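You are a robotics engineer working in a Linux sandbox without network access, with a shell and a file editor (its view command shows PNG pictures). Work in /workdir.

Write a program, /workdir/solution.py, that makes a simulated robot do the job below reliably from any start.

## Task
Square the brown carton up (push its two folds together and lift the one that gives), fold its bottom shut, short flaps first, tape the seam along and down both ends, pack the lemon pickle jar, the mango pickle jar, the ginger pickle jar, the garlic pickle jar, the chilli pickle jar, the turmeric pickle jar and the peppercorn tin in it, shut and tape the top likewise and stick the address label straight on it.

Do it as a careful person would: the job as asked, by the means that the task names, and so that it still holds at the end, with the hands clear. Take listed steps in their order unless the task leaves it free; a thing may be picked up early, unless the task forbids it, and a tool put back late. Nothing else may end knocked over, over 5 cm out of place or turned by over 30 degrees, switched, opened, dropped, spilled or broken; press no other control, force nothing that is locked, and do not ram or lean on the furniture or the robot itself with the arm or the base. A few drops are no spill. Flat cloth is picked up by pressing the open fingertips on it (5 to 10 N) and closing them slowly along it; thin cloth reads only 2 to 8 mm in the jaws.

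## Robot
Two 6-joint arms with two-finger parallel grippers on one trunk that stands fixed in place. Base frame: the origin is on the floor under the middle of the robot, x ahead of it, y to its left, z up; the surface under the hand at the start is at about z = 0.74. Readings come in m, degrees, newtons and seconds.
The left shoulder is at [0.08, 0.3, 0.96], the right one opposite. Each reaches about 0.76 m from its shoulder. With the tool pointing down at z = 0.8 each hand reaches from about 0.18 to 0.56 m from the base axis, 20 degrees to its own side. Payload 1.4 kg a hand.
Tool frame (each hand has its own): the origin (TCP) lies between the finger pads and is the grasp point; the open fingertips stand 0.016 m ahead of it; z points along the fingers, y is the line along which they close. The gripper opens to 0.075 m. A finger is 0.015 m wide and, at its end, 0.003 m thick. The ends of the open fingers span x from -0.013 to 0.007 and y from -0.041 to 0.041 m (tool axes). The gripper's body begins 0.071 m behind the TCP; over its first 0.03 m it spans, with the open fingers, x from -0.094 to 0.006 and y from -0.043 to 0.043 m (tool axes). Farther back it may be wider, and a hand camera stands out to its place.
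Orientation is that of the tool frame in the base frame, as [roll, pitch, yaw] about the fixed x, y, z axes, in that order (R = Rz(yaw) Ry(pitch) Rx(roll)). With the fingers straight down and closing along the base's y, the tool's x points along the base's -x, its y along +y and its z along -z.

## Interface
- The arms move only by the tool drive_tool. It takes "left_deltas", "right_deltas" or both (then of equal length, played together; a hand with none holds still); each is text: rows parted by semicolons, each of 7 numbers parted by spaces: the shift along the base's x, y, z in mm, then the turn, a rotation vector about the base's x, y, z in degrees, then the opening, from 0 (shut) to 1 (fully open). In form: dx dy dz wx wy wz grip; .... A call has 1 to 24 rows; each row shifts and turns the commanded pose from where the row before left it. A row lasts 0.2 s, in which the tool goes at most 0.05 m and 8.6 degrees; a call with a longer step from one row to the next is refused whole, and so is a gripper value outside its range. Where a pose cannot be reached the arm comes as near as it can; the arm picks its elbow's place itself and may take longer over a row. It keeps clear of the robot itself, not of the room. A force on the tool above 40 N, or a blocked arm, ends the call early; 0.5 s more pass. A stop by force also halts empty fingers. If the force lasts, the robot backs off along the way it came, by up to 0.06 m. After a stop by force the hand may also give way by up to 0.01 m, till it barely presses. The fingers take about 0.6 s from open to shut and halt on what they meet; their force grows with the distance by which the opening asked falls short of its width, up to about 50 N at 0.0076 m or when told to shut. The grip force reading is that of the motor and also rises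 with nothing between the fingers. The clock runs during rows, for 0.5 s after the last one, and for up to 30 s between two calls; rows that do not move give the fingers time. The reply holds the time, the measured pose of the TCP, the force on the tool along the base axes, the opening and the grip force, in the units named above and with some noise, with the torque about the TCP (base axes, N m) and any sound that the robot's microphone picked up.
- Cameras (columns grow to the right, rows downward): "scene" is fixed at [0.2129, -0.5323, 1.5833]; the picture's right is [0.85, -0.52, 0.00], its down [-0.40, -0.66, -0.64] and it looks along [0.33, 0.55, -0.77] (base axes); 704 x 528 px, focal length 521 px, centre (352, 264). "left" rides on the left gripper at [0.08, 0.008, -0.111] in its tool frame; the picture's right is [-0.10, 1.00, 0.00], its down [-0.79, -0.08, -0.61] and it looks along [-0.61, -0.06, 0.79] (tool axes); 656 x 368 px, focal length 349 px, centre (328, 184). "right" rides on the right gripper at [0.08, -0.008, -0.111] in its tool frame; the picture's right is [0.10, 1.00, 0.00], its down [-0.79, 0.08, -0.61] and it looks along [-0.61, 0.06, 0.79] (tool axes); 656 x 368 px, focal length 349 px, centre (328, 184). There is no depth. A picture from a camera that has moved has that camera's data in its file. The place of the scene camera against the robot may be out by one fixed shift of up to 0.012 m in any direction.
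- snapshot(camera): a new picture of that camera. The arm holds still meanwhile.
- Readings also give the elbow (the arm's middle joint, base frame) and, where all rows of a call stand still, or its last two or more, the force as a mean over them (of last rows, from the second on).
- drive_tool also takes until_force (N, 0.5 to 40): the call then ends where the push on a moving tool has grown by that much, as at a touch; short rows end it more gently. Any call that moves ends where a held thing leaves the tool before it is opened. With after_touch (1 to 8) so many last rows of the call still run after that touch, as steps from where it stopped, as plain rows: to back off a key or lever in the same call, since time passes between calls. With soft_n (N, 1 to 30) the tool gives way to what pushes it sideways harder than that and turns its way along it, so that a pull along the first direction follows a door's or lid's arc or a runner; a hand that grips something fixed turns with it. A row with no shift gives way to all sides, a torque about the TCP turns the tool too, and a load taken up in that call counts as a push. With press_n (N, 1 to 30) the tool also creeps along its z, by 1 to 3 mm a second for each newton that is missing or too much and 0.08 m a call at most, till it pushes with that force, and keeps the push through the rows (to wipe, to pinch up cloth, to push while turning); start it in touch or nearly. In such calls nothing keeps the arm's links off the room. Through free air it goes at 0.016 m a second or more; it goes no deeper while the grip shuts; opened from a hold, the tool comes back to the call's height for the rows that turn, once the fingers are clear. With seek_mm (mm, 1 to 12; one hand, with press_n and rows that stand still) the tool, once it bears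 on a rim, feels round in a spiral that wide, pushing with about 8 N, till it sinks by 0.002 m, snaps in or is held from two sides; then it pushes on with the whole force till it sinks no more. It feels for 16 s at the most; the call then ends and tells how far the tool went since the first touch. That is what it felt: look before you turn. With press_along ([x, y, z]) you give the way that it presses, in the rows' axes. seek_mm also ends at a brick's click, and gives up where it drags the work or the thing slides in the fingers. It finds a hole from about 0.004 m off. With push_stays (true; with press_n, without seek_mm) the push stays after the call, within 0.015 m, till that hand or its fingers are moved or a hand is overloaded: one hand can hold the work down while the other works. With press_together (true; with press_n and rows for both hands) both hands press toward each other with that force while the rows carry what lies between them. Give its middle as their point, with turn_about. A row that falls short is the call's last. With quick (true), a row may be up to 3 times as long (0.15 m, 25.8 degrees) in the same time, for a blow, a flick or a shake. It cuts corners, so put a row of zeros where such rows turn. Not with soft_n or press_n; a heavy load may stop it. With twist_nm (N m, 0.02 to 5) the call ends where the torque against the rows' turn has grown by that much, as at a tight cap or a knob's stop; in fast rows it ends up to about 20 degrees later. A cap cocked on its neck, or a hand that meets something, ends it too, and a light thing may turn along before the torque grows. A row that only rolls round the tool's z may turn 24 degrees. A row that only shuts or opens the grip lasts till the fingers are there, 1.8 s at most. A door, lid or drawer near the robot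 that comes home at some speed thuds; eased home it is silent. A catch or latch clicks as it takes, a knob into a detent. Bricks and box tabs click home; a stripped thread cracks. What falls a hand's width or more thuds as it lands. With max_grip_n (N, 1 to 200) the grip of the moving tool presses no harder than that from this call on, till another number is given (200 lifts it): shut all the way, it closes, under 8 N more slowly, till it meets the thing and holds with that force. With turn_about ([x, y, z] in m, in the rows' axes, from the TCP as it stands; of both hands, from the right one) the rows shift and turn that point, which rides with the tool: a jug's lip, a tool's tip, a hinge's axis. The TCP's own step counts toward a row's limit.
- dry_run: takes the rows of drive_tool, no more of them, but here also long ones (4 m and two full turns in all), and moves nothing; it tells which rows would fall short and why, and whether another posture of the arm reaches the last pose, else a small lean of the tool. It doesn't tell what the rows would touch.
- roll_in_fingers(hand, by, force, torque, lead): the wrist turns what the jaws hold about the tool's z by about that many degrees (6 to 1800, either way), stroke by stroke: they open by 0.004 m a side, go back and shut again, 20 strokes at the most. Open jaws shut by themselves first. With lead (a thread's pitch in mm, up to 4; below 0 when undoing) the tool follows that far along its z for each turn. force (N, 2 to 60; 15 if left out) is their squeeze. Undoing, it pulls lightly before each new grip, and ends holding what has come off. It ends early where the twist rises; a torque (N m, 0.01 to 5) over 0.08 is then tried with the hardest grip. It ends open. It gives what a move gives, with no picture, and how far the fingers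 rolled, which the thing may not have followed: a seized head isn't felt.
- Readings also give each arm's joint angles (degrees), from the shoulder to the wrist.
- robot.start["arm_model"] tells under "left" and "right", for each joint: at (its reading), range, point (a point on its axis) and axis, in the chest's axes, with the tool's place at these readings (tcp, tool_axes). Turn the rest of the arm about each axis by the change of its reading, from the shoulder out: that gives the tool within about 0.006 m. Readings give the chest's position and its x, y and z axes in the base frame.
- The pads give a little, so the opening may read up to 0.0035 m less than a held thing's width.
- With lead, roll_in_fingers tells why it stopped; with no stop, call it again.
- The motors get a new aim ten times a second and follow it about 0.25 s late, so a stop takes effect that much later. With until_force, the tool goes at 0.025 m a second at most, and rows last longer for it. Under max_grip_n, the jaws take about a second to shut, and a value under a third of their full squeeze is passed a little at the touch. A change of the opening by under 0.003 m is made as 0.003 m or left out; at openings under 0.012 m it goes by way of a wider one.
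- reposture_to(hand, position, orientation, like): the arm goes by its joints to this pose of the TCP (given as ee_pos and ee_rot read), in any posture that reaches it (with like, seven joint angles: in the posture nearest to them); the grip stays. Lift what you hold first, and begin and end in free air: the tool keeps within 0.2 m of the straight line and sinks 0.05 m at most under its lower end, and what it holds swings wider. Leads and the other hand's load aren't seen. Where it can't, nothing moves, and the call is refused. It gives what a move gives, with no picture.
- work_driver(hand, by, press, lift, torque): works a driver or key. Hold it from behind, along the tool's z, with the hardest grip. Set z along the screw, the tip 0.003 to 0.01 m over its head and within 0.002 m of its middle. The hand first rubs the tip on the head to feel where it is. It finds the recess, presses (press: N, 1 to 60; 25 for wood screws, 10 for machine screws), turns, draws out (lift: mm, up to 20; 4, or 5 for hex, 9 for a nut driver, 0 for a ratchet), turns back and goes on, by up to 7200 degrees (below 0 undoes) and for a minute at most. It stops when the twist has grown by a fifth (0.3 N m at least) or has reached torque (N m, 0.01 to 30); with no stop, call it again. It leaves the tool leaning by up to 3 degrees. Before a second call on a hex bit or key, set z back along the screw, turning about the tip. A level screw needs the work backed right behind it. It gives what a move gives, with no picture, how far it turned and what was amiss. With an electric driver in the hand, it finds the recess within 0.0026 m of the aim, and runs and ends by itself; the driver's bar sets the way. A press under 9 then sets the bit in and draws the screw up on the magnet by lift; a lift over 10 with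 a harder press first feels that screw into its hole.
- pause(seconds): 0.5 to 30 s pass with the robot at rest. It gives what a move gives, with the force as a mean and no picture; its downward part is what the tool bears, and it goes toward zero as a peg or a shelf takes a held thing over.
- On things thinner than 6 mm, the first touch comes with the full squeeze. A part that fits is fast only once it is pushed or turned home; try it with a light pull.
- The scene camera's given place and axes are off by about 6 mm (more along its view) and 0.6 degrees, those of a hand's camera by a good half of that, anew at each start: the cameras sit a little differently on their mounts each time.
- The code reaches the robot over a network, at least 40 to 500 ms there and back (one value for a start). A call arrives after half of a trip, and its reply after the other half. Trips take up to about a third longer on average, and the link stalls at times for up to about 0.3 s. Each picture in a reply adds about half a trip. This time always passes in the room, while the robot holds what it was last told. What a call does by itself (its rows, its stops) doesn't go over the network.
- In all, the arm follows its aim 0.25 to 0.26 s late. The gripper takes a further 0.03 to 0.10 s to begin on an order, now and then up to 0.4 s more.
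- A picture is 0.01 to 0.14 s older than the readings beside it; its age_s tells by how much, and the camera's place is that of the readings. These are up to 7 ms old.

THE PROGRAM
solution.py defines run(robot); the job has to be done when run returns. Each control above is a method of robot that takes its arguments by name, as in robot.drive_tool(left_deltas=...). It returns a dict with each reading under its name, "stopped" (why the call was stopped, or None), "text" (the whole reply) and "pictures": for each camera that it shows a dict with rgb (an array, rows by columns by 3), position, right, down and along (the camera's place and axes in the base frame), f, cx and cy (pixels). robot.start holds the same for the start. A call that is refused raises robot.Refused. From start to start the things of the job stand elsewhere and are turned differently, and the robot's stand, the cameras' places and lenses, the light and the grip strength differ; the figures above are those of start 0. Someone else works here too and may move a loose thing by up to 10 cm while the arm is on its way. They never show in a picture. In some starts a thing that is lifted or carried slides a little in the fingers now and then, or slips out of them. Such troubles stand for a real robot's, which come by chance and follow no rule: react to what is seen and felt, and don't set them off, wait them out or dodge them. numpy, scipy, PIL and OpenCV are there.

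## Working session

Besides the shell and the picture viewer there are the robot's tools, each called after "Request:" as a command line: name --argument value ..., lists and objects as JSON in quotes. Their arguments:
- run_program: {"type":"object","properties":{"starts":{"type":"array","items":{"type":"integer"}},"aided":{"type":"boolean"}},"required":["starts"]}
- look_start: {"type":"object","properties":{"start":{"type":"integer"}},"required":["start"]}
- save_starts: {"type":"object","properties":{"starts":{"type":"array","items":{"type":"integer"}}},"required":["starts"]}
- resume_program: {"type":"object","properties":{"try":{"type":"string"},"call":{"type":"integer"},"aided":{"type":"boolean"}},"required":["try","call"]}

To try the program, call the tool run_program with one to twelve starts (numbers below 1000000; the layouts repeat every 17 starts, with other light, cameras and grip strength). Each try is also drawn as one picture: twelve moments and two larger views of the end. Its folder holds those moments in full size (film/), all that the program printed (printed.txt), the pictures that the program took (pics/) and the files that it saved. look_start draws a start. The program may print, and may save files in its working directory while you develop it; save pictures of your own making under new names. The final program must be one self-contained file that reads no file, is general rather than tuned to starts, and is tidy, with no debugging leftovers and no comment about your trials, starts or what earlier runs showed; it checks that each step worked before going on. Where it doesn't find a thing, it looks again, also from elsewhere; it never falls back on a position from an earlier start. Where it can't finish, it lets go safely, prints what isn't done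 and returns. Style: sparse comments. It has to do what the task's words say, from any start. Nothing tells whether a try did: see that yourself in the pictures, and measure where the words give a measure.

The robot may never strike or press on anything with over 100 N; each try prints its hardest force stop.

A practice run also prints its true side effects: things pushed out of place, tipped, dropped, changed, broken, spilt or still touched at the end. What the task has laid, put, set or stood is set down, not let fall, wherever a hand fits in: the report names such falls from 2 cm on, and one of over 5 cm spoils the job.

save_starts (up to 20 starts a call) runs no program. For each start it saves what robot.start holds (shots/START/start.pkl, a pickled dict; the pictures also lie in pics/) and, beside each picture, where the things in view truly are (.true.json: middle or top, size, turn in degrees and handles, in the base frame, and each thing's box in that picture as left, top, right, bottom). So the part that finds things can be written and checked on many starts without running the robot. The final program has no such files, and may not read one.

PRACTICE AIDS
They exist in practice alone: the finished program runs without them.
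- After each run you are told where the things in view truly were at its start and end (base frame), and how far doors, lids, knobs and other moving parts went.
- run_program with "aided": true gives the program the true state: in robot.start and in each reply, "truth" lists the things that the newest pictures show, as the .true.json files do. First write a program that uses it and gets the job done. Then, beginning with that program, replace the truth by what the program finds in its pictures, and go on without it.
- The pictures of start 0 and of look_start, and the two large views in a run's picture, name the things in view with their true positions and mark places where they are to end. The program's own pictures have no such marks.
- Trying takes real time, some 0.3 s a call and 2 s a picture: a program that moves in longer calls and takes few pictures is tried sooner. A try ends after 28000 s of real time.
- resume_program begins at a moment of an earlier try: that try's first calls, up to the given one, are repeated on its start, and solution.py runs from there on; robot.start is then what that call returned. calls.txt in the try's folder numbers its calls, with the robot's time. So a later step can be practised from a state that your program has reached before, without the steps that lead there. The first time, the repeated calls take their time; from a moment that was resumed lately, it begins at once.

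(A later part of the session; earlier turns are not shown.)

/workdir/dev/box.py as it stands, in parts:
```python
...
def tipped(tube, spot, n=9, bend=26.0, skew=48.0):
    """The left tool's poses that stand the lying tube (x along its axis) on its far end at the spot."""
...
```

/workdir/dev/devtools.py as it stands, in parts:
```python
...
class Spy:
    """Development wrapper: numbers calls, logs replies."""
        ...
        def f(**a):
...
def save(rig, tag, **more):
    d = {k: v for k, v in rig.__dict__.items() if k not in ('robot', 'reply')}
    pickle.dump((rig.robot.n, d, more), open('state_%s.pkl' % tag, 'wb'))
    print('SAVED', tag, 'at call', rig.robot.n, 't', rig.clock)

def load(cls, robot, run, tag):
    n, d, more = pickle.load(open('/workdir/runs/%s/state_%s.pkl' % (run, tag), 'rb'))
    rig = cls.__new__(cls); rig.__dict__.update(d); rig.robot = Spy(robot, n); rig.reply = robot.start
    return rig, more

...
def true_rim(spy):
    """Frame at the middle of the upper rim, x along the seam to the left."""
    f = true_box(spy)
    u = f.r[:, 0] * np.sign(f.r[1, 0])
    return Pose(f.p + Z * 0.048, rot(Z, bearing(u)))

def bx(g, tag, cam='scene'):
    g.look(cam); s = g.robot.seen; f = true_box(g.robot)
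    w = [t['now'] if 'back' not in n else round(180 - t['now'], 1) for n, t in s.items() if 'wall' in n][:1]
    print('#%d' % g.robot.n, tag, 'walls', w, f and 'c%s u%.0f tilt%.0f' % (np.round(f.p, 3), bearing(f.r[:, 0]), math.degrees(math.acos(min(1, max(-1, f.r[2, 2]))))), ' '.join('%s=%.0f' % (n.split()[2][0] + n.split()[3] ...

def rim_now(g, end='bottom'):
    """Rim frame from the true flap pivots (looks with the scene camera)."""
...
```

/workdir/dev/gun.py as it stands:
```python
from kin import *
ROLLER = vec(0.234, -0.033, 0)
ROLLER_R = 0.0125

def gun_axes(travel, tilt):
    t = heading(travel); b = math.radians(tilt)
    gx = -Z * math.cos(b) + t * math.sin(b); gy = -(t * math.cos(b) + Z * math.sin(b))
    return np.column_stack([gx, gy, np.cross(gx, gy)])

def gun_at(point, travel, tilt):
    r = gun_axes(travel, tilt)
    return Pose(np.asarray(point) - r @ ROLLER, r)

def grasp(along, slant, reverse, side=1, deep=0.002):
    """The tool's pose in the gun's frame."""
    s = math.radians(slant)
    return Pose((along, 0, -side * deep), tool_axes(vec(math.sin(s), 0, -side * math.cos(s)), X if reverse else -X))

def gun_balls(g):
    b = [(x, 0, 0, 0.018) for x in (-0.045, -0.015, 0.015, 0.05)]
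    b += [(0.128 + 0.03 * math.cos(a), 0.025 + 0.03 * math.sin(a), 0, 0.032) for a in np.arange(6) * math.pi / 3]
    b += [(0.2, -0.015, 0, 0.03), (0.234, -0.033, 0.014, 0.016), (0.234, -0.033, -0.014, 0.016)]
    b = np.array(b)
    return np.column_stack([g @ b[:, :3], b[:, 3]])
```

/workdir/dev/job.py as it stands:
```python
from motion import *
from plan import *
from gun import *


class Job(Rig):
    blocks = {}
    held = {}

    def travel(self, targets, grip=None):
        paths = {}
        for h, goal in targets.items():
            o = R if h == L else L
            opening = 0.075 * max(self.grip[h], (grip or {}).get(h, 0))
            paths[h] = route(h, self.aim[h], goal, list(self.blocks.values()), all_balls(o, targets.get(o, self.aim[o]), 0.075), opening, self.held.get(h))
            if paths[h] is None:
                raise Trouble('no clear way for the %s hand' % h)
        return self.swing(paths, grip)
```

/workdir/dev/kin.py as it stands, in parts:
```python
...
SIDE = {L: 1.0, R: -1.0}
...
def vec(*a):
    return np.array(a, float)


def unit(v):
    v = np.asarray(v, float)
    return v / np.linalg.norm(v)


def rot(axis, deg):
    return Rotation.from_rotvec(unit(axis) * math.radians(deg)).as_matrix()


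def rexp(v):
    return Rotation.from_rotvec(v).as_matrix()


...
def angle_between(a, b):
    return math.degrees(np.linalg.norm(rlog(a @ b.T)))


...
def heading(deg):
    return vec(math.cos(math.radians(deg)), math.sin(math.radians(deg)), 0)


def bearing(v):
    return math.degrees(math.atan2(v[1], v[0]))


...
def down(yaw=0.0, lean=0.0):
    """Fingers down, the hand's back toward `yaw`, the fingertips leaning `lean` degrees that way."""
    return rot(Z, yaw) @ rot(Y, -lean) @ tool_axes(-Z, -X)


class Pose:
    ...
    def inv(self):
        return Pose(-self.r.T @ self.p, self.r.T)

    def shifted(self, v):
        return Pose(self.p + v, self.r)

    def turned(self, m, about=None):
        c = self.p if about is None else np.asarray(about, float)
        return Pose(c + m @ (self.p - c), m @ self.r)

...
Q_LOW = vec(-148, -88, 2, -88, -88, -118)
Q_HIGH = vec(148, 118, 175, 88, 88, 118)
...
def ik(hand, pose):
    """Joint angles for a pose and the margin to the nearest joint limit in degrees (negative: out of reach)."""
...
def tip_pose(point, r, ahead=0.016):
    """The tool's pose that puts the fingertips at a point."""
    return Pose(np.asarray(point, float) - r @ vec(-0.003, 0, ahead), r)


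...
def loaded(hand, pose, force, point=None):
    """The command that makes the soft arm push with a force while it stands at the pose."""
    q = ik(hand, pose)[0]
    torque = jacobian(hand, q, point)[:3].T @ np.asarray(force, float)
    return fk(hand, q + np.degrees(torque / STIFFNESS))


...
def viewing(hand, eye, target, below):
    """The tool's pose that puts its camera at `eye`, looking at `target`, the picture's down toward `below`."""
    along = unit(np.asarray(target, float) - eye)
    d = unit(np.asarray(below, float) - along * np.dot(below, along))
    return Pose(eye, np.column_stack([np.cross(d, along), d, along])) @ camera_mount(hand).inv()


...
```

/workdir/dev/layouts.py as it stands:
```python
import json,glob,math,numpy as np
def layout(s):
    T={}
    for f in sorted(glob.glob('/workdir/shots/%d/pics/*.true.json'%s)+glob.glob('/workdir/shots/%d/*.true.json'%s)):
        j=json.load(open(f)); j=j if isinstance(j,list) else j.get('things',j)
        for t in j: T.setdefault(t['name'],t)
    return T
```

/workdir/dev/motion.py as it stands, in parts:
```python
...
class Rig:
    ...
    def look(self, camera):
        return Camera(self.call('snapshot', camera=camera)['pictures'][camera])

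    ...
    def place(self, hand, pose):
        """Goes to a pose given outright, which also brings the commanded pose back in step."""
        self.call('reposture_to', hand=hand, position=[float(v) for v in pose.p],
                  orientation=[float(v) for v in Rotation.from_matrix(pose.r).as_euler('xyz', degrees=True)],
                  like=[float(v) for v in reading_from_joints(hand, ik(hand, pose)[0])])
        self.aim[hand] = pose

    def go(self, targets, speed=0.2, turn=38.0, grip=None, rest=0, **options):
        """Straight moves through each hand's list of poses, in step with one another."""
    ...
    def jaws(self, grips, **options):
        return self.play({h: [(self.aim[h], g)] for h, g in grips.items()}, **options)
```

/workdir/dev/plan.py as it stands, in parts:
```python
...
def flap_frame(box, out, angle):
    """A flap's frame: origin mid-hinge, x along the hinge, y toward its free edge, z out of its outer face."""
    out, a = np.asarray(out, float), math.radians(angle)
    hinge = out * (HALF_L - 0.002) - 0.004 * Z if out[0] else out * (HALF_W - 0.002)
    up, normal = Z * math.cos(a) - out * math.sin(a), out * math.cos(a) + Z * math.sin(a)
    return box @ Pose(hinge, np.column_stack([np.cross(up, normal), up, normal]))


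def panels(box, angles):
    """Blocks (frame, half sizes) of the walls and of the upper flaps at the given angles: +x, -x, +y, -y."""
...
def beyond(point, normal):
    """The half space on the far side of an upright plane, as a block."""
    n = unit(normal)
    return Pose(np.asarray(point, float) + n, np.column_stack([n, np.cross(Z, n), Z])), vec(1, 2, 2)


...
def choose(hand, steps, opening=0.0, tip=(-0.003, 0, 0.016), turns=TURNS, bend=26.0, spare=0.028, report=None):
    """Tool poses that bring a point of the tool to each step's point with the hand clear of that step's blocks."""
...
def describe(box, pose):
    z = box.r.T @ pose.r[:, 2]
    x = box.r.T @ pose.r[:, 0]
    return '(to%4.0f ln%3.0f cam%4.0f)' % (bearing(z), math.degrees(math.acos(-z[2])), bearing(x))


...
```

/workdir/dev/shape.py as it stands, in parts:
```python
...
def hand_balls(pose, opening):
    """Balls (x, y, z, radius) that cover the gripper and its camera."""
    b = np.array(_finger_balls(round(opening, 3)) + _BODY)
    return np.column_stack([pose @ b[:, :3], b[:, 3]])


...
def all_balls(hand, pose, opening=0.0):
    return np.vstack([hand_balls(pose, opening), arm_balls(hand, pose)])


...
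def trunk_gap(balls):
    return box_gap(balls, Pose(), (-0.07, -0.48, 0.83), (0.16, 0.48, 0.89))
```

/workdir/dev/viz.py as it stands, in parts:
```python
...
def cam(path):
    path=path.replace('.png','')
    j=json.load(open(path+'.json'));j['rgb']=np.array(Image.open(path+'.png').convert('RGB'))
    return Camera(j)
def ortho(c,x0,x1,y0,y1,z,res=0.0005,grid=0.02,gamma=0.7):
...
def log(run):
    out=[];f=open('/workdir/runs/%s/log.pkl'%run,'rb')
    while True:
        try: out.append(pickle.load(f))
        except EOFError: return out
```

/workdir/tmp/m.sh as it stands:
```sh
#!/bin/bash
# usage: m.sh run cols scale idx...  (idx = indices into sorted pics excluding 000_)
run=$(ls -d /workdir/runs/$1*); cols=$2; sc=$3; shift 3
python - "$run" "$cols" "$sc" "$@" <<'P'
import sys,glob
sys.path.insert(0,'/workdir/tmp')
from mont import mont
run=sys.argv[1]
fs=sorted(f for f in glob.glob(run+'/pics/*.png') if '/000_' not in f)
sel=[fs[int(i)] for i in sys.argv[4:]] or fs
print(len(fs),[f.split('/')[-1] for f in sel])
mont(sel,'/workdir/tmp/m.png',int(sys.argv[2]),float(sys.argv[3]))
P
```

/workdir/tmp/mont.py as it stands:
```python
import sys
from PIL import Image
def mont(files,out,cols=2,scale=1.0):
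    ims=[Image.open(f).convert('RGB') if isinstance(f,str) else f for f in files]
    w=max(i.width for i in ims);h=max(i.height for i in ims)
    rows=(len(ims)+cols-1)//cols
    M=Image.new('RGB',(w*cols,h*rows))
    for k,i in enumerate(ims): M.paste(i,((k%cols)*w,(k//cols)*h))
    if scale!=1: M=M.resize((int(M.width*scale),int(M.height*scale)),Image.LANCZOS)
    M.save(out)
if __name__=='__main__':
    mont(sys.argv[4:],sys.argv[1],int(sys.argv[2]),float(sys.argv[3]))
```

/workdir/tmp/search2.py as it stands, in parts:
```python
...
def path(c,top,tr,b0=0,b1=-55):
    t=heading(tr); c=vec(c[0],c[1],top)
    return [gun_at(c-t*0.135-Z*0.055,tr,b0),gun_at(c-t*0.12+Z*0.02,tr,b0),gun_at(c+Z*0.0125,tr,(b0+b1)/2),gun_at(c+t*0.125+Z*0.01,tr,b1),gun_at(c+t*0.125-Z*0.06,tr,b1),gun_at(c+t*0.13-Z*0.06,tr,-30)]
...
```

Request:
resume_program --try "030_start6" --call 109 --aided true

```text
start 6: the program ran to its end; ended at 202 s after 30 calls; force stops 0; side effects: pc mango on the floor; pc mango was dropped, not set down; picture: runs/032_start6/film.png
truly, at the start (base frame, m): brown carton middle [0.435, 0.03, 0.742], turned -90.0 degrees; lemon pickle jar middle [0.26, 0.24, 0.775], turned -124.0 degrees; brown carton inside top [0.393, 0.03, 0.823], turned -90.0 degrees; mango pickle jar middle [0.376, 0.186, 0.775], turned -51.0 degrees; ginger pickle jar middle [0.609, 0.344, 0.775], turned -44.0 degrees; garlic pickle jar middle [0.402, 0.403, 0.775], turned 85.0 degrees; chilli pickle jar middle [0.565, 0.22, 0.775], turned 149.0 degrees; turmeric pickle jar middle [0.604, 0.131, 0.775], turned -24.0 degrees; peppercorn tin middle [0.643, 0.263, 0.766], turned 78.0 degrees; address label middle [0.65, -0.31, 0.815], turned -90.0 degrees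; brown carton back bottom flap middle [0.346, -0.13, 0.751], turned to 0.0 degrees (shut 90.0, open 0.0); brown carton front bottom flap middle [0.346, 0.03, 0.742], turned to 0.0 degrees (shut 90.0, open 0.0); brown carton left bottom flap middle [0.35, 0.06, 0.748], turned to 0.0 degrees (shut 90.0, open 0.0); brown carton right bottom flap middle [0.35, -0.16, 0.745], turned to -0.0 degrees (shut 90.0, open 0.0); brown carton back wall middle [0.435, -0.13, 0.751], turned to 178.0 degrees (shut 90.0, open 0.0); brown carton left wall middle [0.435, 0.06, 0.748], turned to 2.0 degrees (shut 90.0, open 0.0)
truly, at the end (base frame, m): brown carton middle [0.315, -0.069, 0.869], turned -52.0 degrees; lemon pickle jar middle [0.26, 0.24, 0.775], turned -124.0 degrees; brown carton inside top [0.379, -0.019, 0.911], turned -52.0 degrees; mango pickle jar middle [0.23, 0.473, 0.025], turned -90.0 degrees; ginger pickle jar middle [0.609, 0.344, 0.775], turned -44.0 degrees; garlic pickle jar middle [0.402, 0.403, 0.775], turned 85.0 degrees; chilli pickle jar middle [0.565, 0.22, 0.775], turned 149.0 degrees; turmeric pickle jar middle [0.604, 0.131, 0.775], turned -24.0 degrees; peppercorn tin middle [0.643, 0.263, 0.766], turned 78.0 degrees; address label middle [0.65, -0.31, 0.815], turned -90.0 degrees; brown carton back bottom flap middle [0.445, 0.028, 0.958], turned to 1.4 degrees (shut 90.0, open 0.0); brown carton front bottom flap middle [0.339, -0.051, 0.944], turned to 48.0 degrees (shut 90.0, open 0.0); brown carton left bottom flap middle [0.336, 0.035, 0.915], turned to 88.2 degrees (shut 90.0, open 0.0); brown carton back wall middle [0.446, 0.029, 0.869], turned to 91.5 degrees (shut 90.0, open 0.0); brown carton right bottom flap middle [0.425, -0.076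, 0.914], turned to 89.0 degrees (shut 90.0, open 0.0); brown carton left wall middle [0.311, 0.068, 0.869], turned to 88.5 degrees (shut 90.0, open 0.0)
truly, parts that move: brown carton back bottom flap turns from 90 (shut) to 0 (open) degrees: 0 at the start, -1 to 11.4 on the way, 1.4 at the end; brown carton front bottom flap turns from 90 (shut) to 0 (open) degrees: 0 at the start, 0 to 90.3 on the way, 48 at the end; brown carton left bottom flap turns from 90 (shut) to 0 (open) degrees: 0 at the start, 0 to 149.4 on the way, 88.2 at the end; brown carton right bottom flap turns from 90 (shut) to 0 (open) degrees: -0 at the start, -0 to 153.9 on the way, 89 at the end; brown carton back wall turns from 90 (shut) to 0 (open) degrees: 178 at the start, 90 to 178 on the way, 91.5 at the end; brown carton left wall turns from 90 (shut) to 0 (open) degrees: 2 at the start, 2 to 90 on the way, 88.5 at the end; brown carton right wall turns from 90 (shut) to 0 (open) degrees: 89.1 at the start, 87.9 to 90 on the way, 88.5 at the end; brown carton right top flap turns from 90 (shut) to 0 (open) degrees: -0 at the start, -0 to -0 on the way, -0 at the end
177 ln 24 cam   3)'] [[1.0, 1.0, 1.0, 0.73]]
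['(to -27 ln 36 cam 171)', '(to -12 ln 36 cam 168)', '(to -12 ln 36 cam 168)', '(to   3 ln 24 cam-177)'] [[1.0, 0.91, 0.79, 0.69]]
#113 in walls [89.9] c[ 0.408 -0.004  0.869] u118 tilt180 bb=-1 bt=2 fb=0 ft=0 lb=145 lt=1 rb=153 rt=-0 
#115 free walls [89.9] c[ 0.408 -0.004  0.869] u118 tilt180 bb=-1 fb=0 ft=0 lb=79 lt=1 rb=85 rt=-0 
#117 in walls [90.0] c[ 0.409 -0.004  0.869] u118 tilt180 bb=-1 bt=1 fb=0 ft=0 lb=149 lt=1 rb=154 rt=-0 
#119 free walls [90.0] c[ 0.408 -0.005  0.869] u118 tilt180 bb=-1 fb=0 ft=0 lb=84 lt=1 rb=89 rt=-0 
SAVED short at call 119 t 175.6
['(to 152 ln 60 cam   0)', '(to 152 ln 60 cam   0)', '(to 152 ln 60 cam   0)', '(to 152 ln 60 cam   0)', '(to 152 ln 60 cam   0)', '(to 137 ln 60 cam   6)', '(to 137 ln 60 cam   6)'] [[1.0, 1.0, 0.99, 1.0, 1.0, 1.0, 1.0]]
['(to-118 ln 36 cam-154)', '(to-118 ln 36 cam-154)', '(to-118 ln 36 cam-154)', '(to-118 ln 36 cam-154)', '(to-118 ln 36 cam-154)', '(to-118 ln 36 cam-154)', '(to-118 ln 36 cam-154)'] [[1.0, 1.0, 1.0, 1.0, 1.0, 1.0, 1.0]]
#123 far walls [90.0] c[ 0.409 -0.004  0.869] u118 tilt180 bb=-1 bt=1 fb=0 lb=84 lt=1 rb=89 rt=-0 
#125 far walls [90.0] c[ 0.409 -0.004  0.869] u118 tilt180 bb=-1 bt=1 fb=0 ft=0 lb=84 rb=89 
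SAVED far at call 125 t 187.5
#127 fold -10 walls [90.0] c[ 0.41  -0.004  0.869] u118 tilt179 bb=-1 bt=1 fb=0 lb=84 rb=89 
   F [5.6 0.3 1.3] [-0.7 -2.6 -0.9] [array([ 3.,  1., -5.]), array([-3., -1.,  0.])]
#129 fold 10 walls [87.9] c[ 0.409 -0.005  0.869] u120 tilt179 bb=3 bt=1 fb=4 lb=84 rb=89 
   F [6.9 1.6 0.3] [-2.8 -3.8 -1.7] [array([11.,  6., -5.]), array([-5., -7., -2.])]
#131 fold 30 walls [88.9] c[ 0.408 -0.006  0.869] u120 tilt179 bb=10 fb=19 ft=0 lb=85 rb=89 
   F [9.3 4.2 3. ] [-6.6 -3.2  3. ] [array([33., 15.,  6.]), array([ -9., -14.,   5.])]
#133 fold 50 walls [89.7] c[ 0.409 -0.007  0.869] u120 tilt179 bb=11 fb=38 ft=0 lb=86 rb=89 
   F [7.1 4.6 3.6] [-7.8 -5.   5. ] [array([46., 16., 16.]), array([ -8., -15.,  14.])]
#135 fold 70 walls [89.7] c[ 0.399 -0.013  0.869] u121 tilt179 bb=6 fb=77 ft=8 lb=89 rb=89 
   F [2.2 3.3 2.6] [-4.2 -2.3  5.6] [array([44., 13., 14.]), array([ -4., -12.,  16.])]
#137 fold 88 walls [89.3] c[ 0.393 -0.016  0.869] u122 tilt179 bb=1 fb=90 ft=8 lb=90 rb=90 
   F [5.  3.8 2.2] [-3.2 -0.9  8.5] [array([38., 13., 11.]), array([ 2., -5., 26.])]
SAVED in at call 137 t 198.5
#139 free walls [88.5] c[ 0.38  -0.02   0.869] u128 tilt180 bb=1 fb=48 lb=88 rb=89 
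SAVED long at call 139 t 201.3
```

```bash
cd /workdir; tmp/m.sh 032 3 0.66 8 9 10 11 12 13
```

```text
17 ['158_scene.png', '160_scene.png', '162_scene.png', '164_scene.png', '166_scene.png', '168_scene.png']
```

View /workdir/tmp/m.png

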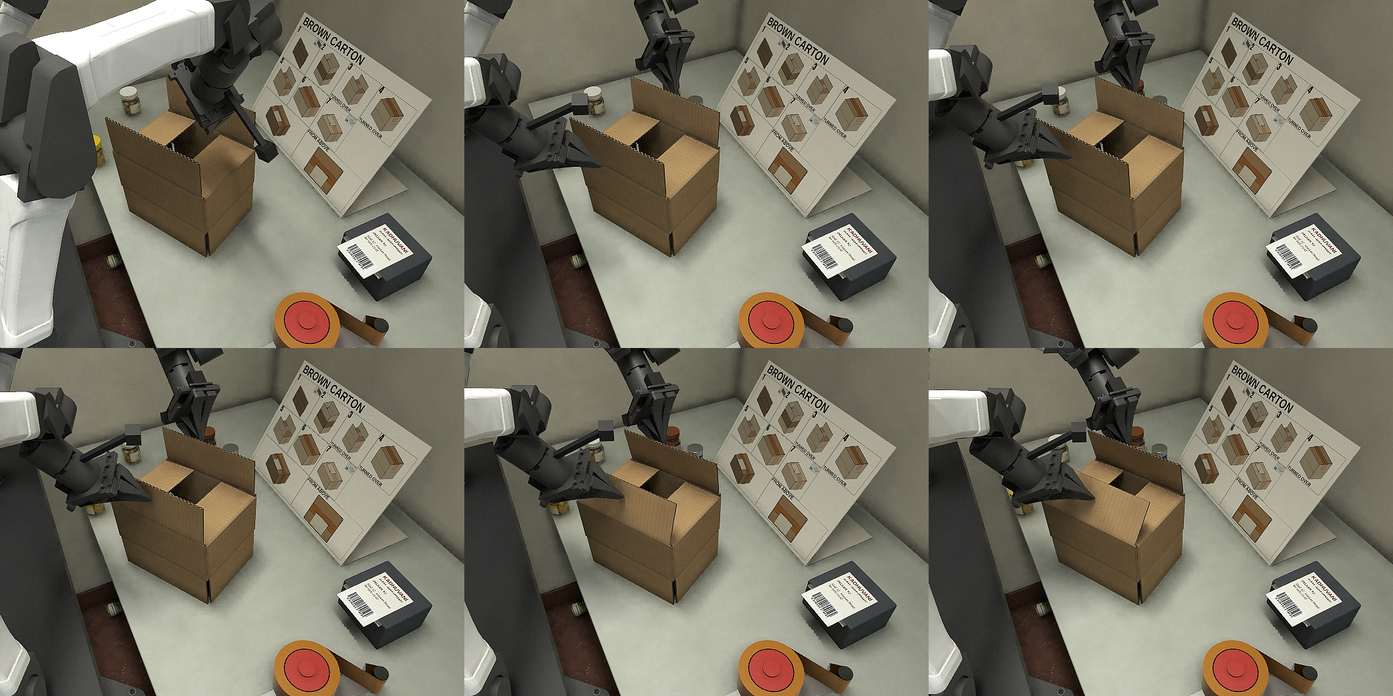

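```bash
cd /workdir; cat > tmp/c1.py <<'E'
import sys; sys.path.insert(0,'/workdir/dev')
from viz import *
from job import *
import devtools
class S: pass
lg=log('032_start6'); last=None
for n,name,a,r in lg:
    if name=='drive_tool': last=r
    if name=='snapshot' and n>=127:
        s=S(); s.seen={t['name']:t for t in r['truth']}
        box=devtools.true_rim(s)
        for h in (L,R):
            P=Pose(last[h+'_ee_pos'],Rotation.from_euler('xyz',last[h+'_ee_rot'],degrees=True).as_matrix())
            b=hand_balls(P,0); loc=box.inv()@b[:,:3]
            sg=-SIDE[h]
            d=sg*loc[:,1]-b[:,3]
            m=(np.abs(loc[:,0])<0.115)&(loc[:,2]<0.085)
            k=np.flatnonzero(m)[d[m].argmin()]
            kk=np.flatnonzero(m&(loc[:,2]<0.01)); 
            print(n,h,'tip',np.round(box.inv()@(P@vec(-0.003,0,0.016)),3),'innermost',np.round(loc[k],3),round(d[k],3),'low',len(kk) and (np.round(loc[kk[d[kk].argmin()]],3),round(d[kk].min(),3)), np.round(last[h+'_moment'],2))
E
python tmp/c1.py
```

```text
127 left tip [ 0.02  -0.096  0.053] innermost [ 0.026 -0.095  0.048] 0.092 low 0 [ 0.01  0.02 -0.05]
127 right tip [0.021 0.099 0.059] innermost [0.016 0.096 0.065] 0.093 low 0 [ 0.09 -0.01 -0.03]
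129 left tip [ 0.018 -0.079  0.055] innermost [ 0.024 -0.078  0.05 ] 0.076 low 0 [-0.01  0.02  0.01]
129 right tip [0.019 0.078 0.059] innermost [0.015 0.075 0.065] 0.073 low 0 [ 0.04 -0.05 -0.07]
131 left tip [ 0.018 -0.074  0.053] innermost [ 0.025 -0.073  0.048] 0.071 low 0 [-0.04 -0.06 -0.06]
131 right tip [0.017 0.062 0.056] innermost [0.013 0.059 0.062] 0.057 low 0 [-0.03 -0.06 -0.12]
133 left tip [ 0.017 -0.073  0.043] innermost [ 0.018 -0.072  0.046] 0.07 low 0 [-0.04 -0.15  0.01]
133 right tip [0.017 0.048 0.044] innermost [0.012 0.045 0.05 ] 0.043 low 0 [-0.07  0.1  -0.04]
135 left tip [ 0.016 -0.08   0.02 ] innermost [ 0.016 -0.079  0.024] 0.077 low 0 [ 0.04 -0.12  0.11]
135 right tip [0.018 0.025 0.023] innermost [0.013 0.022 0.029] 0.02 low 0 [-0.11  0.05 -0.06]
137 left tip [ 0.019 -0.082 -0.004] innermost [ 0.019 -0.081 -0.   ] 0.079 low (array([ 0.019, -0.081, -0.   ]), np.float64(0.079)) [-0.05 -0.13  0.02]
137 right tip [0.02  0.009 0.012] innermost [0.015 0.006 0.017] 0.003 low 0 [-0.12  0.13  0.02]
139 left tip [ 0.005 -0.101  0.061] innermost [ 0.006 -0.101  0.064] 0.098 low 0 [ 0.06 -0.07  0.05]
139 right tip [0.027 0.031 0.058] innermost [0.022 0.029 0.064] 0.027 low 0 [ 0.02 -0.03  0.03]
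```

```bash
cd /workdir; ls runs/020_start6/pics runs/021_start6/pics runs/022_start6/pics runs/023_start6/pics runs/024_start6/pics | grep png | tr '\n' ' '; echo; python - <<'E'
import sys; sys.path.insert(0,'/workdir/dev')
from layouts import *
T=layout(6)
for k in ('red tape gun','address label'): print(T.get(k))
print(list(T))
E
cat runs/021_start6/solution.py
```

```text
066_scene.png 073_scene.png 075_scene.png 077_scene.png 079_scene.png 081_scene.png 083_scene.png 000_left.png 000_right.png 000_scene.png 003_right.png 008_right.png 009_scene.png 015_right.png 018_right.png 021_scene.png 023_scene.png 027_scene.png 028_right.png 030_right.png 035_left.png 038_left.png 040_left.png 043_left.png 045_left.png 048_left.png 049_scene.png 051_left.png 052_scene.png 039_left.png 043_scene.png 046_scene.png 050_scene.png 054_scene.png 056_scene.png 067_scene.png 070_scene.png 
None
{'name': 'address label', 'centre': [0.65, -0.31, 0.815], 'size': [0.076, 0.114, 0.0], 'yaw': -90.0, 'tilt': 0, 'foot_top_z': [0.814, 0.816], 'box': [0, 349, 31, 368]}
['brown carton', 'lemon pickle jar', 'brown carton inside', 'mango pickle jar', 'ginger pickle jar', 'garlic pickle jar', 'chilli pickle jar', 'turmeric pickle jar', 'peppercorn tin', 'address label', 'brown carton back bottom flap', 'brown carton front bottom flap', 'brown carton left bottom flap', 'brown carton right bottom flap', 'brown carton back wall', 'brown carton left wall']
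import sys; sys.path.insert(0,'/workdir/dev')
from motion import *
from gun import *
from devtools import *
def gt(g,tag,cam='scene'):
    g.look(cam); t=g.robot.seen.get('red tape gun'); print(tag,{k:v for k,v in (t or {}).items() if k not in('name','box')}, [n for n in g.robot.seen if 'tape' in n])
def run(robot):
    g=Rig(Spy(robot))
    g.place(L,viewing(L,vec(0.36,0.1,1.0),vec(0.45,-0.3,0.8),-Z) if ik(L,viewing(L,vec(0.36,0.1,1.0),vec(0.45,-0.3,0.8),-Z))[1]>0 else g.pose[L])
    G=Pose((0.34,-0.387,0.769)); N=grasp(0.015,0,0,deep=0.008)
    g.place(R,(G@N).shifted((0,0,0.08))); gt(g,'lying',R)
    g.go({R:G@N},rest=2); show(g,'at',[R])
    g.jaws({R:0}); show(g,'shut',[R])
    g.go({R:(G@N).shifted((0,0,0.05))},speed=0.08,rest=3); show(g,'lifted',[R]); gt(g,'lifted',R); gt(g,'lifted')
    G2=Pose((0.40,-0.45,0.769),rot(Z,66))
    g.go({R:[(G2@N).shifted((0,0,0.05))]},rest=1)
    g.go({R:[(G2@N).shifted((0,0,0.003))]},speed=0.06,rest=2); show(g,'down',[R])
    g.jaws({R:0.7}); g.go({R:(G2@N).shifted((0,0,0.07))}); gt(g,'turned',R)
    V=grasp(0.05,20,1,deep=0.008)
    print(ik(R,G2@V),ik(R,(G2@V).shifted((0,0,0.07))))
    g.swing({R:(G2@V).shifted((0,0,0.07))}); gt(g,'pre',R)
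    save(g,'pre')
    g.go({R:G2@V},rest=2); show(g,'at',[R]); g.jaws({R:0}); show(g,'shut',[R]); gt(g,'shut')
    g.go({R:(G2@V).shifted((0,0,0.12))},speed=0.1,rest=3); show(g,'lifted',[R]); gt(g,'lifted')
    save(g,'lifted')
    T=gun_at(vec(0.45,-0.17,0.84),115,-20)@V
    g.swing({R:T}); g.go({R:T},rest=3); show(g,'upright',[R]); gt(g,'upright'); gt(g,'upright',R)
    save(g,'upright')
```

```bash
cd /workdir; python - <<'E'
import sys; sys.path.insert(0,'/workdir/dev')
from viz import *
c=cam('runs/021_start6/pics/003_right')
a=ortho(c,0.27,0.63,-0.47,-0.27,0.769,res=0.0004,grid=0.02)
b=Image.open('runs/022_start6/pics/040_left.png').convert('RGB')
print(a.size,b.size)
im=Image.new('RGB',(a.width+900,max(a.height,900)))
im.paste(a,(0,0)); im.paste(b.resize((900,505),Image.LANCZOS),(a.width,0))
s=Image.open('runs/022_start6/pics/049_scene.png').convert('RGB').crop((250,180,600,400)).resize((700,440),Image.LANCZOS); im.paste(s,(a.width,505))
im.save('tmp/a.png')
E
```

```text
(500, 900) (656, 368)
```

View /workdir/tmp/a.png

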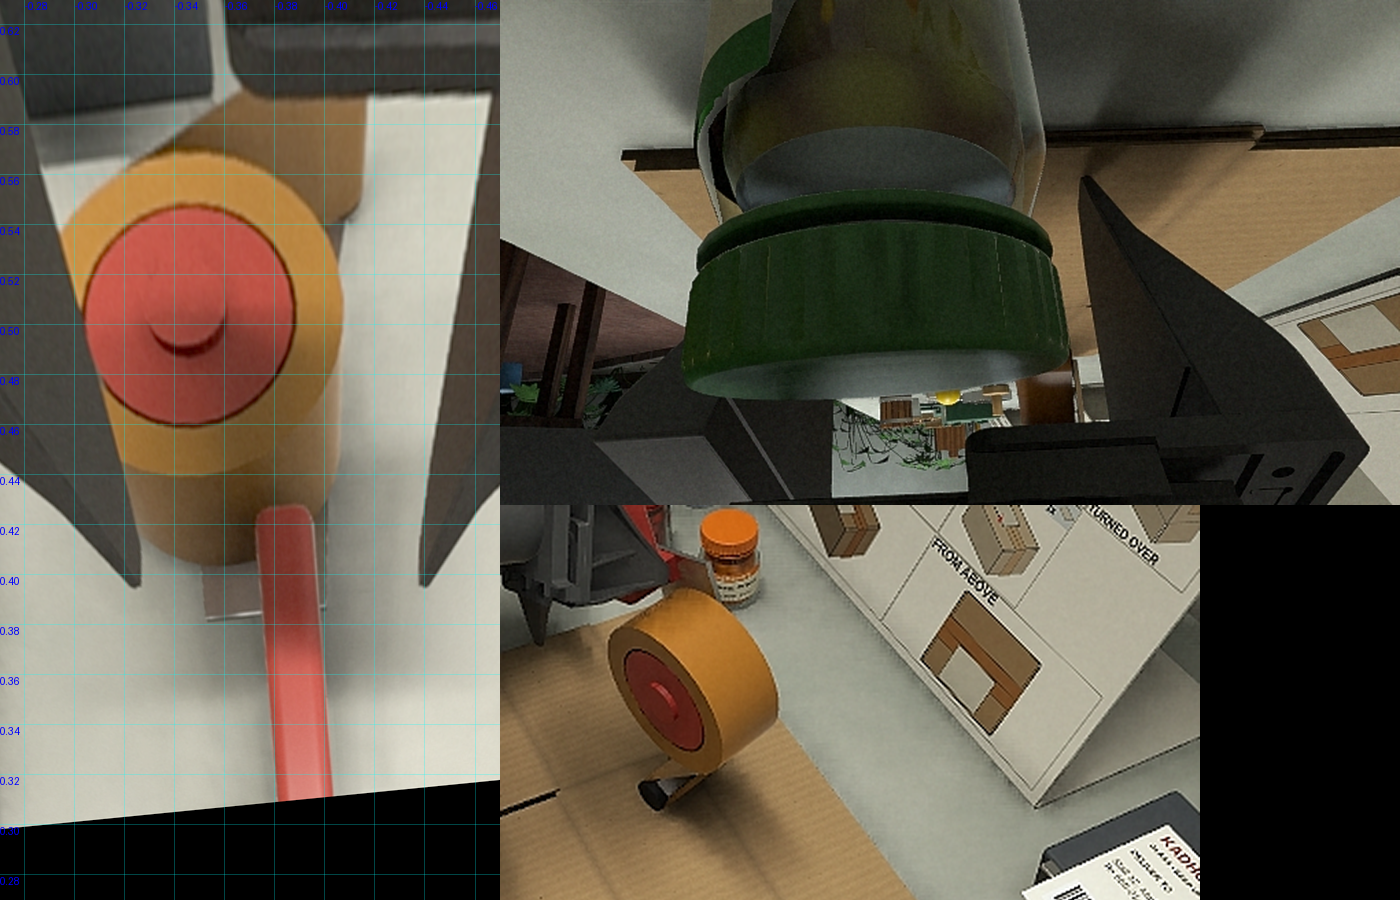

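```bash
cd /workdir; cat > solution.py <<'E'
import sys; sys.path.insert(0,'/workdir/dev')
from job import *
from devtools import *
def run(robot):
    g,_=load(Job,robot,'032_start6','short')
    box=rim_now(g); bx(g,'start')
    P={}
    A=((80,0.06,30),(110,0.06,26),(135,0.052,20),(158,0.048,14))
    for h in (L,R):
        out=X*SIDE[h]
        P[h]=[loaded(h,tip_pose(flap_frame(box,out,a)@vec(0,r,0.006),down(bearing(box.r@-out),ln)),-flap_frame(box,out,a).r[:,2]*np.clip((a-70)*0.08,0,5)) for a,r,ln in A]
        print([round(ik(h,p)[1]) for p in P[h]])
    for k in range(1):
        g.go(P,speed=0.1,rest=1); bx(g,'in')
        g.go({h:P[h][-2::-1] for h in P},speed=0.15); bx(g,'free')
    g.go({h:g.aim[h].shifted(0.07*Z) for h in P})
    save(g,'short')
    g.blocks={'box':(box,vec(0.115,0.085,0.085))}
    for eye,t,below in (((0.54,-0.40,0.93),(0.55,-0.40,0.77),X),((0.47,-0.50,0.88),(0.54,-0.41,0.77),-Z),((0.46,-0.28,0.88),(0.54,-0.40,0.77),-Z)):
        best=max((viewing(R,vec(*eye),vec(*t),b) for b in (X,-X,Y,-Y,Z,-Z) if abs(unit(vec(*t)-eye)@b)<0.95),key=lambda p:min(ik(R,p)[1],(hand_balls(p,0)[:,2].min()-0.83)*1000))
        print(ik(R,best)[1],best)
        try: g.travel({R:best}); g.look(R)
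        except Trouble as e: print(e)
E
```

```text
(no output)
```

Request:
resume_program --try "032_start6" --call 119 --aided true

```text
start 6: the program crashed; ended at 182 s after 6 calls; force stops 0; side effects: pc mango on the floor; pc mango was dropped, not set down; picture: runs/033_start6/film.png
truly, at the start (base frame, m): brown carton middle [0.435, 0.03, 0.742], turned -90.0 degrees; lemon pickle jar middle [0.26, 0.24, 0.775], turned -124.0 degrees; brown carton inside top [0.393, 0.03, 0.823], turned -90.0 degrees; mango pickle jar middle [0.376, 0.186, 0.775], turned -51.0 degrees; ginger pickle jar middle [0.609, 0.344, 0.775], turned -44.0 degrees; garlic pickle jar middle [0.402, 0.403, 0.775], turned 85.0 degrees; chilli pickle jar middle [0.565, 0.22, 0.775], turned 149.0 degrees; turmeric pickle jar middle [0.604, 0.131, 0.775], turned -24.0 degrees; peppercorn tin middle [0.643, 0.263, 0.766], turned 78.0 degrees; address label middle [0.65, -0.31, 0.815], turned -90.0 degrees; brown carton back bottom flap middle [0.346, -0.13, 0.751], turned to 0.0 degrees (shut 90.0, open 0.0); brown carton front bottom flap middle [0.346, 0.03, 0.742], turned to 0.0 degrees (shut 90.0, open 0.0); brown carton left bottom flap middle [0.35, 0.06, 0.748], turned to 0.0 degrees (shut 90.0, open 0.0); brown carton right bottom flap middle [0.35, -0.16, 0.745], turned to -0.0 degrees (shut 90.0, open 0.0); brown carton back wall middle [0.435, -0.13, 0.751], turned to 178.0 degrees (shut 90.0, open 0.0); brown carton left wall middle [0.435, 0.06, 0.748], turned to 2.0 degrees (shut 90.0, open 0.0)
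truly, at the end (base frame, m): brown carton middle [0.337, -0.049, 0.869], turned -60.0 degrees; brown carton inside top [0.408, -0.008, 0.911], turned -60.0 degrees; mango pickle jar middle [0.23, 0.473, 0.025], turned -90.0 degrees; ginger pickle jar middle [0.609, 0.344, 0.775], turned -44.0 degrees; turmeric pickle jar middle [0.604, 0.131, 0.775], turned -24.0 degrees; peppercorn tin middle [0.643, 0.263, 0.766], turned 78.0 degrees; address label middle [0.65, -0.31, 0.815], turned -90.0 degrees; brown carton left bottom flap middle [0.373, 0.054, 0.914], turned to 89.2 degrees (shut 90.0, open 0.0); brown carton right bottom flap middle [0.443, -0.07, 0.91], turned to 94.1 degrees (shut 90.0, open 0.0); brown carton left wall middle [0.353, 0.09, 0.869], turned to 90.3 degrees (shut 90.0, open 0.0); brown carton right wall middle [0.463, -0.105, 0.869], turned to 90.3 degrees (shut 90.0, open 0.0); brown carton front bottom flap middle [0.337, -0.048, 0.958], turned to 0.4 degrees (shut 90.0, open 0.0); brown carton back bottom flap middle [0.48, 0.033, 0.958], turned to -1.0 degrees (shut 90.0, open 0.0); brown carton back wall middle [0.479, 0.033, 0.869], turned to 89.7 degrees (shut 90.0, open 0.0); brown carton right top flap middle [0.463, -0.105, 0.784], turned to -0.0 degrees (shut 90.0, open 0.0); brown carton back top flap middle [0.479, 0.033, 0.78], turned to 1.1 degrees (shut 90.0, open 0.0)
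truly, parts that move: brown carton back bottom flap turns from 90 (shut) to 0 (open) degrees: 0 at the start, -1 to 0 on the way, -1 at the end; brown carton front bottom flap turns from 90 (shut) to 0 (open) degrees: 0 at the start, 0 to 0.4 on the way, 0.4 at the end; brown carton left bottom flap turns from 90 (shut) to 0 (open) degrees: 0 at the start, 0 to 155.8 on the way, 89.2 at the end; brown carton right bottom flap turns from 90 (shut) to 0 (open) degrees: -0 at the start, -0 to 162.5 on the way, 94.1 at the end; brown carton back wall turns from 90 (shut) to 0 (open) degrees: 178 at the start, 89.7 to 178 on the way, 89.7 at the end; brown carton left wall turns from 90 (shut) to 0 (open) degrees: 2 at the start, 2 to 90.3 on the way, 90.3 at the end; brown carton right wall turns from 90 (shut) to 0 (open) degrees: 89.1 at the start, 89.1 to 90.3 on the way, 90.3 at the end; brown carton right top flap turns from 90 (shut) to 0 (open) degrees: -0 at the start, -0 to -0 on the way, -0 at the end
#121 start walls [90.0] c[ 0.408 -0.005  0.869] u118 tilt180 bb=-1 fb=0 ft=0 lb=84 lt=1 rb=89 rt=-0 
[49, 49, 44, 38]
[5, 13, 16, 18]
#123 in walls [90.3] c[ 0.408 -0.008  0.869] u120 tilt180 bb=-1 bt=1 fb=0 ft=0 lb=156 lt=1 rb=162 rt=-0 
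#125 free walls [90.3] c[ 0.408 -0.008  0.869] u120 tilt180 bb=-1 bt=1 fb=0 ft=0 lb=89 lt=1 rb=94 rt=-0 
Traceback (most recent call last):
  File "solution.py", line 16, in run
    g.go({h:g.aim[h].shifted(0.07*Z) for h in P})
    ~~~~^^^^^^^^^^^^^^^^^^^^^^^^^^^^^^^^^^^^^^^^^
  File "/workdir/dev/motion.py", line 123, in go
    return self.play(paths, **options)
           ~~~~~~~~~^^^^^^^^^^^^^^^^^^
  File "/workdir/dev/motion.py", line 70, in play
    raise Trouble('the %s hand cannot reach %s %s' % (h, pose, np.round(q)))
motion.Trouble: the right hand cannot reach Pose([ 0.4364 -0.0581  0.9742], z[-0.241  0.437 -0.867] x[ 0.406 -0.766 -0.499]) [ 27.  45.  44.  92.  30. -91.]
```

```bash
cd /workdir; cat tmp/search2.py
```

```text
import sys; sys.path.insert(0,'/workdir/dev')
from gun import *; from shape import *
import itertools
def path(c,top,tr,b0=0,b1=-55):
    t=heading(tr); c=vec(c[0],c[1],top)
    return [gun_at(c-t*0.135-Z*0.055,tr,b0),gun_at(c-t*0.12+Z*0.02,tr,b0),gun_at(c+Z*0.0125,tr,(b0+b1)/2),gun_at(c+t*0.125+Z*0.01,tr,b1),gun_at(c+t*0.125-Z*0.06,tr,b1),gun_at(c+t*0.13-Z*0.06,tr,-30)]
for rev,side in ((1,1),(0,1),(1,-1),(0,-1)):
  for sl in (0,20,40):
    G=grasp(0.052 if rev else 0.025,sl,rev,side)
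    for tr in range(0,360,15):
        out=[]
        for top in (0.836,0.916):
            best=(-99,)
            for cx in np.arange(0.34,0.57,0.03):
                for cy in np.arange(-0.2,0.21,0.04):
                    m=99; P=path((cx,cy),top,tr)
                    for g in P:
                        m=min(m,ik(R,g@G)[1])
                        if m<max(best[0],0): break
                    else:
                        tg=min(trunk_gap(np.vstack([all_balls(R,g@G,0.02)[:-7],gun_balls(g)])) for g in P)
                        if tg>0.015 and m>best[0]: best=(round(m),round(cx,2),round(cy,2),round(tg,3))
            out.append(best)
            if best[0]<5: break
        if out[0][0]>=5: print('rev',rev,'side',side,'slant',sl,'travel',tr,[tuple(float(x) for x in o) for o in out])
```

```bash
cd /workdir; cat >> dev/kin.py <<'E'


def eased(hand, pose, margin=8.0, about=(-0.003, 0, 0.016)):
    """The pose, turned about a point of the tool as little as keeps the joints off their limits."""
    if ik(hand, pose)[1] >= margin:
        return pose
    pivot = pose @ vec(*about)

    def misfit(v):
        q, least = ik(hand, pose.turned(rexp(v), pivot))
        return np.r_[np.degrees(v), 8 * np.maximum(margin - np.r_[q - Q_LOW, Q_HIGH - q, least], 0)]

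    return pose.turned(rexp(least_squares(misfit, np.zeros(3), diff_step=None, x_scale=0.1, max_nfev=40).x), pivot)
E
cat > tmp/scan1.py <<'E'
import sys; sys.path.insert(0,'/workdir/dev')
from job import *
import time
def tape(c,top,tr,b0=0,b1=-55):
    t=heading(tr); c=vec(c[0],c[1],top)
    return [gun_at(c-t*0.135-Z*0.055,tr,b0),gun_at(c-t*0.12+Z*0.02,tr,b0),gun_at(c+Z*0.0125,tr,(b0+b1)/2),gun_at(c+t*0.125+Z*0.01,tr,b1),gun_at(c+t*0.125-Z*0.06,tr,b1),gun_at(c+t*0.13-Z*0.06,tr,-30)]
V=grasp(0.05,20,1)
tube=Pose((0.45,-0.05,0.82),rot(Z,0))
for tr in (120,135,150):
  for cx in (0.38,0.42,0.46):
    for cy in (-0.08,-0.04,0.0):
        box=Pose((cx,cy,0.916),rot(Z,tr))
        a,b,c=tipped(tube,box,bend=22)
        flip=min(ik(L,p)[1] for p in b[5:]+c)
        tp=[round(min(ik(R,g@V)[1] for g in tape((cx,cy),top,tr))) for top in (0.916,0.84)]
        tg=min(trunk_gap(np.vstack([all_balls(R,g@V,0.02)[:-7],gun_balls(g)])) for g in tape((cx,cy),0.84,tr))
        A=((-20,0.06,36),(30,0.06,36),(80,0.06,30),(135,0.052,20),(158,0.048,14)); sh={}
        for h in (L,R):
            out=X*SIDE[h]
            ps=[tip_pose(flap_frame(box,out,a)@vec(0,r,0.006),down(bearing(box.r@-out),ln)) for a,r,ln in A]
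            sh[h]=[round(angle_between(eased(h,p,10).r,p.r)) for p in ps]
        print(tr,cx,cy,'flip %.0f'%flip,'tape',tp,'%.3f'%tg,'short',sh[L],sh[R])
E
time python tmp/scan1.py
```

```text
120 0.38 -0.08 flip 37 tape [19, 19] -0.019 short [0, 0, 0, 0, 0] [15, 11, 1, 0, 0]
120 0.38 -0.04 flip 43 tape [18, 18] -0.019 short [0, 0, 0, 0, 0] [13, 9, 1, 0, 0]
120 0.38 0.0 flip 44 tape [14, 18] -0.019 short [0, 0, 0, 0, 0] [11, 7, 0, 0, 0]
120 0.42 -0.08 flip 23 tape [23, 23] 0.015 short [0, 0, 0, 0, 0] [18, 14, 5, 0, 0]
120 0.42 -0.04 flip 29 tape [22, 22] 0.015 short [0, 0, 0, 0, 0] [16, 12, 4, 0, 0]
120 0.42 0.0 flip 32 tape [15, 22] 0.015 short [0, 0, 0, 0, 0] [14, 11, 4, 0, 0]
120 0.46 -0.08 flip 8 tape [28, 28] 0.044 short [0, 0, 0, 0, 0] [21, 17, 9, 2, 0]
120 0.46 -0.04 flip 12 tape [26, 26] 0.044 short [0, 0, 0, 0, 0] [19, 16, 8, 3, 1]
120 0.46 0.0 flip 15 tape [14, 26] 0.044 short [0, 0, 0, 0, 0] [18, 15, 9, 4, 4]
135 0.38 -0.08 flip 48 tape [26, 26] -0.019 short [0, 0, 0, 0, 0] [26, 20, 10, 5, 5]
135 0.38 -0.04 flip 54 tape [26, 26] -0.019 short [0, 0, 0, 0, 0] [23, 18, 8, 1, 0]
135 0.38 0.0 flip 53 tape [26, 26] -0.019 short [0, 0, 0, 0, 0] [20, 16, 8, 0, 0]
135 0.42 -0.08 flip 38 tape [32, 32] -0.012 short [0, 0, 0, 0, 0] [28, 23, 13, 7, 6]
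135 0.42 -0.04 flip 44 tape [31, 31] -0.012 short [0, 0, 0, 0, 0] [26, 21, 12, 4, 2]
135 0.42 0.0 flip 49 tape [31, 31] -0.012 short [0, 0, 0, 0, 0] [24, 20, 12, 5, 3]
135 0.46 -0.08 flip 27 tape [38, 38] 0.021 short [0, 0, 0, 0, 0] [32, 26, 17, 10, 9]
135 0.46 -0.04 flip 33 tape [37, 37] 0.021 short [0, 0, 0, 0, 0] [31, 25, 16, 9, 7]
135 0.46 0.0 flip 38 tape [36, 36] 0.021 short [0, 0, 0, 0, 0] [31, 25, 17, 11, 9]
150 0.38 -0.08 flip 51 tape [30, 20] -0.019 short [0, 0, 0, 0, 0] [37, 31, 22, 17, 17]
150 0.38 -0.04 flip 55 tape [35, 28] -0.019 short [0, 0, 0, 0, 0] [34, 28, 19, 13, 13]
150 0.38 0.0 flip 53 tape [36, 36] -0.019 short [0, 0, 0, 0, 0] [31, 26, 16, 10, 9]
150 0.42 -0.08 flip 44 tape [28, 22] -0.019 short [0, 0, 0, 0, 0] [40, 34, 25, 20, 19]
150 0.42 -0.04 flip 50 tape [29, 29] -0.019 short [0, 0, 0, 0, 0] [39, 32, 22, 16, 15]
150 0.42 0.0 flip 56 tape [28, 35] -0.019 short [0, 0, 0, 0, 0] [38, 30, 21, 14, 13]
150 0.46 -0.08 flip 36 tape [13, 22] 0.004 short [0, 0, 0, 0, 0] [45, 38, 28, 23, 22]
150 0.46 -0.04 flip 42 tape [14, 28] 0.004 short [0, 0, 0, 0, 0] [44, 37, 26, 21, 20]
150 0.46 0.0 flip 47 tape [13, 33] 0.004 short [0, 0, 0, 0, 0] [43, 36, 26, 20, 19]
real	0m1.477s
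user	0m1.499s
sys	0m0.056s
```

```bash
cd /workdir; cat > solution.py <<'E'
import sys; sys.path.insert(0,'/workdir/dev')
from job import *
from devtools import *
def run(robot):
    g=Job(Spy(robot,125))
    g.place(L,g.pose[L]); g.place(R,g.pose[R])
    box=rim_now(g); bx(g,'start')
    g.go({h:eased(h,g.aim[h].shifted(0.08*Z),15) for h in (L,R)})
    g.blocks={'box':(box,vec(0.115,0.085,0.085))}
    for eye,t,below in (((0.50,-0.40,0.96),(0.54,-0.40,0.77),X),((0.47,-0.52,0.90),(0.54,-0.41,0.77),-Z)):
        best=max((viewing(R,vec(*eye),vec(*t),b) for b in (X,-X,Y,-Y,Z,-Z) if abs(unit(vec(*t)-eye)@b)<0.95),key=lambda p:min(ik(R,p)[1],(hand_balls(p,0)[:,2].min()-0.81)*1000))
        print(ik(R,best)[1],best)
        try: g.travel({R:best},grip={R:1}); g.look(R)
        except Trouble as e: print(e)
    tube=Pose((0.45,-0.05,0.82))
    a=tipped(tube,box,bend=22)[2][-1]; spot=Pose((0.45,-0.04,0.916),rot(Z,125)); b=tipped(tube,spot,bend=22)[2][-1]
    g.travel({L:a.shifted(-0.03*a.r[:,2]+0.06*Z)},grip={L:0.6}); g.go({L:a},speed=0.08,rest=1); g.jaws({L:0}); bx(g,'held')
    g.go({L:[a.shifted(0.012*Z),b.shifted(0.012*Z),b]},speed=0.06,rest=1); g.jaws({L:0.5}); g.go({L:b.shifted(-0.04*b.r[:,2]+0.07*Z)}); bx(g,'moved')
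    g.jaws({L:0,R:0}); save(g,'moved')
    box=rim_now(g); g.blocks={'box':(box,vec(0.115,0.085,0.085))}
    A=(-30,-10,10,30,50,70,88); P={}
    for h in (L,R):
        out=-Y*SIDE[h]; f=flap_frame(box,out,0); along=np.sign(f.r[:,0]@box.r[:,0])*0.02
        steps=[(flap_frame(box,out,a)@vec(along,0.06,0.006),panels(box,(90,90,max(a,0),max(a,0)))+[beyond(box.p,box.r@-out)]) for a in A]
        rep=[]; P[h]=choose(h,steps,report=rep); print([describe(box,p) for p in P[h]][::3],rep)
        P[h]=[loaded(h,p,-flap_frame(box,out,a).r[:,2]*np.clip(a*0.15,0,5)) for p,a in zip(P[h],A)]
    for h in P:
        g.travel({h:P[h][0]})
    bx(g,'far'); save(g,'far')
    for k,a in enumerate(A):
        if not k: continue
        g.go({h:P[h][k] for h in P},speed=0.08,rest=1); bx(g,'fold %d'%a); print('   F',np.round(g.force[L],1),np.round(g.force[R],1),[np.round((g.pose[h].p-g.aim[h].p)*1000) for h in P])
    save(g,'in',P=P)
    g.go({h:P[h][-2:2:-1] for h in (L,R)},speed=0.1); bx(g,'free'); save(g,'long',P=P)
E
```

```text
(no output)
```

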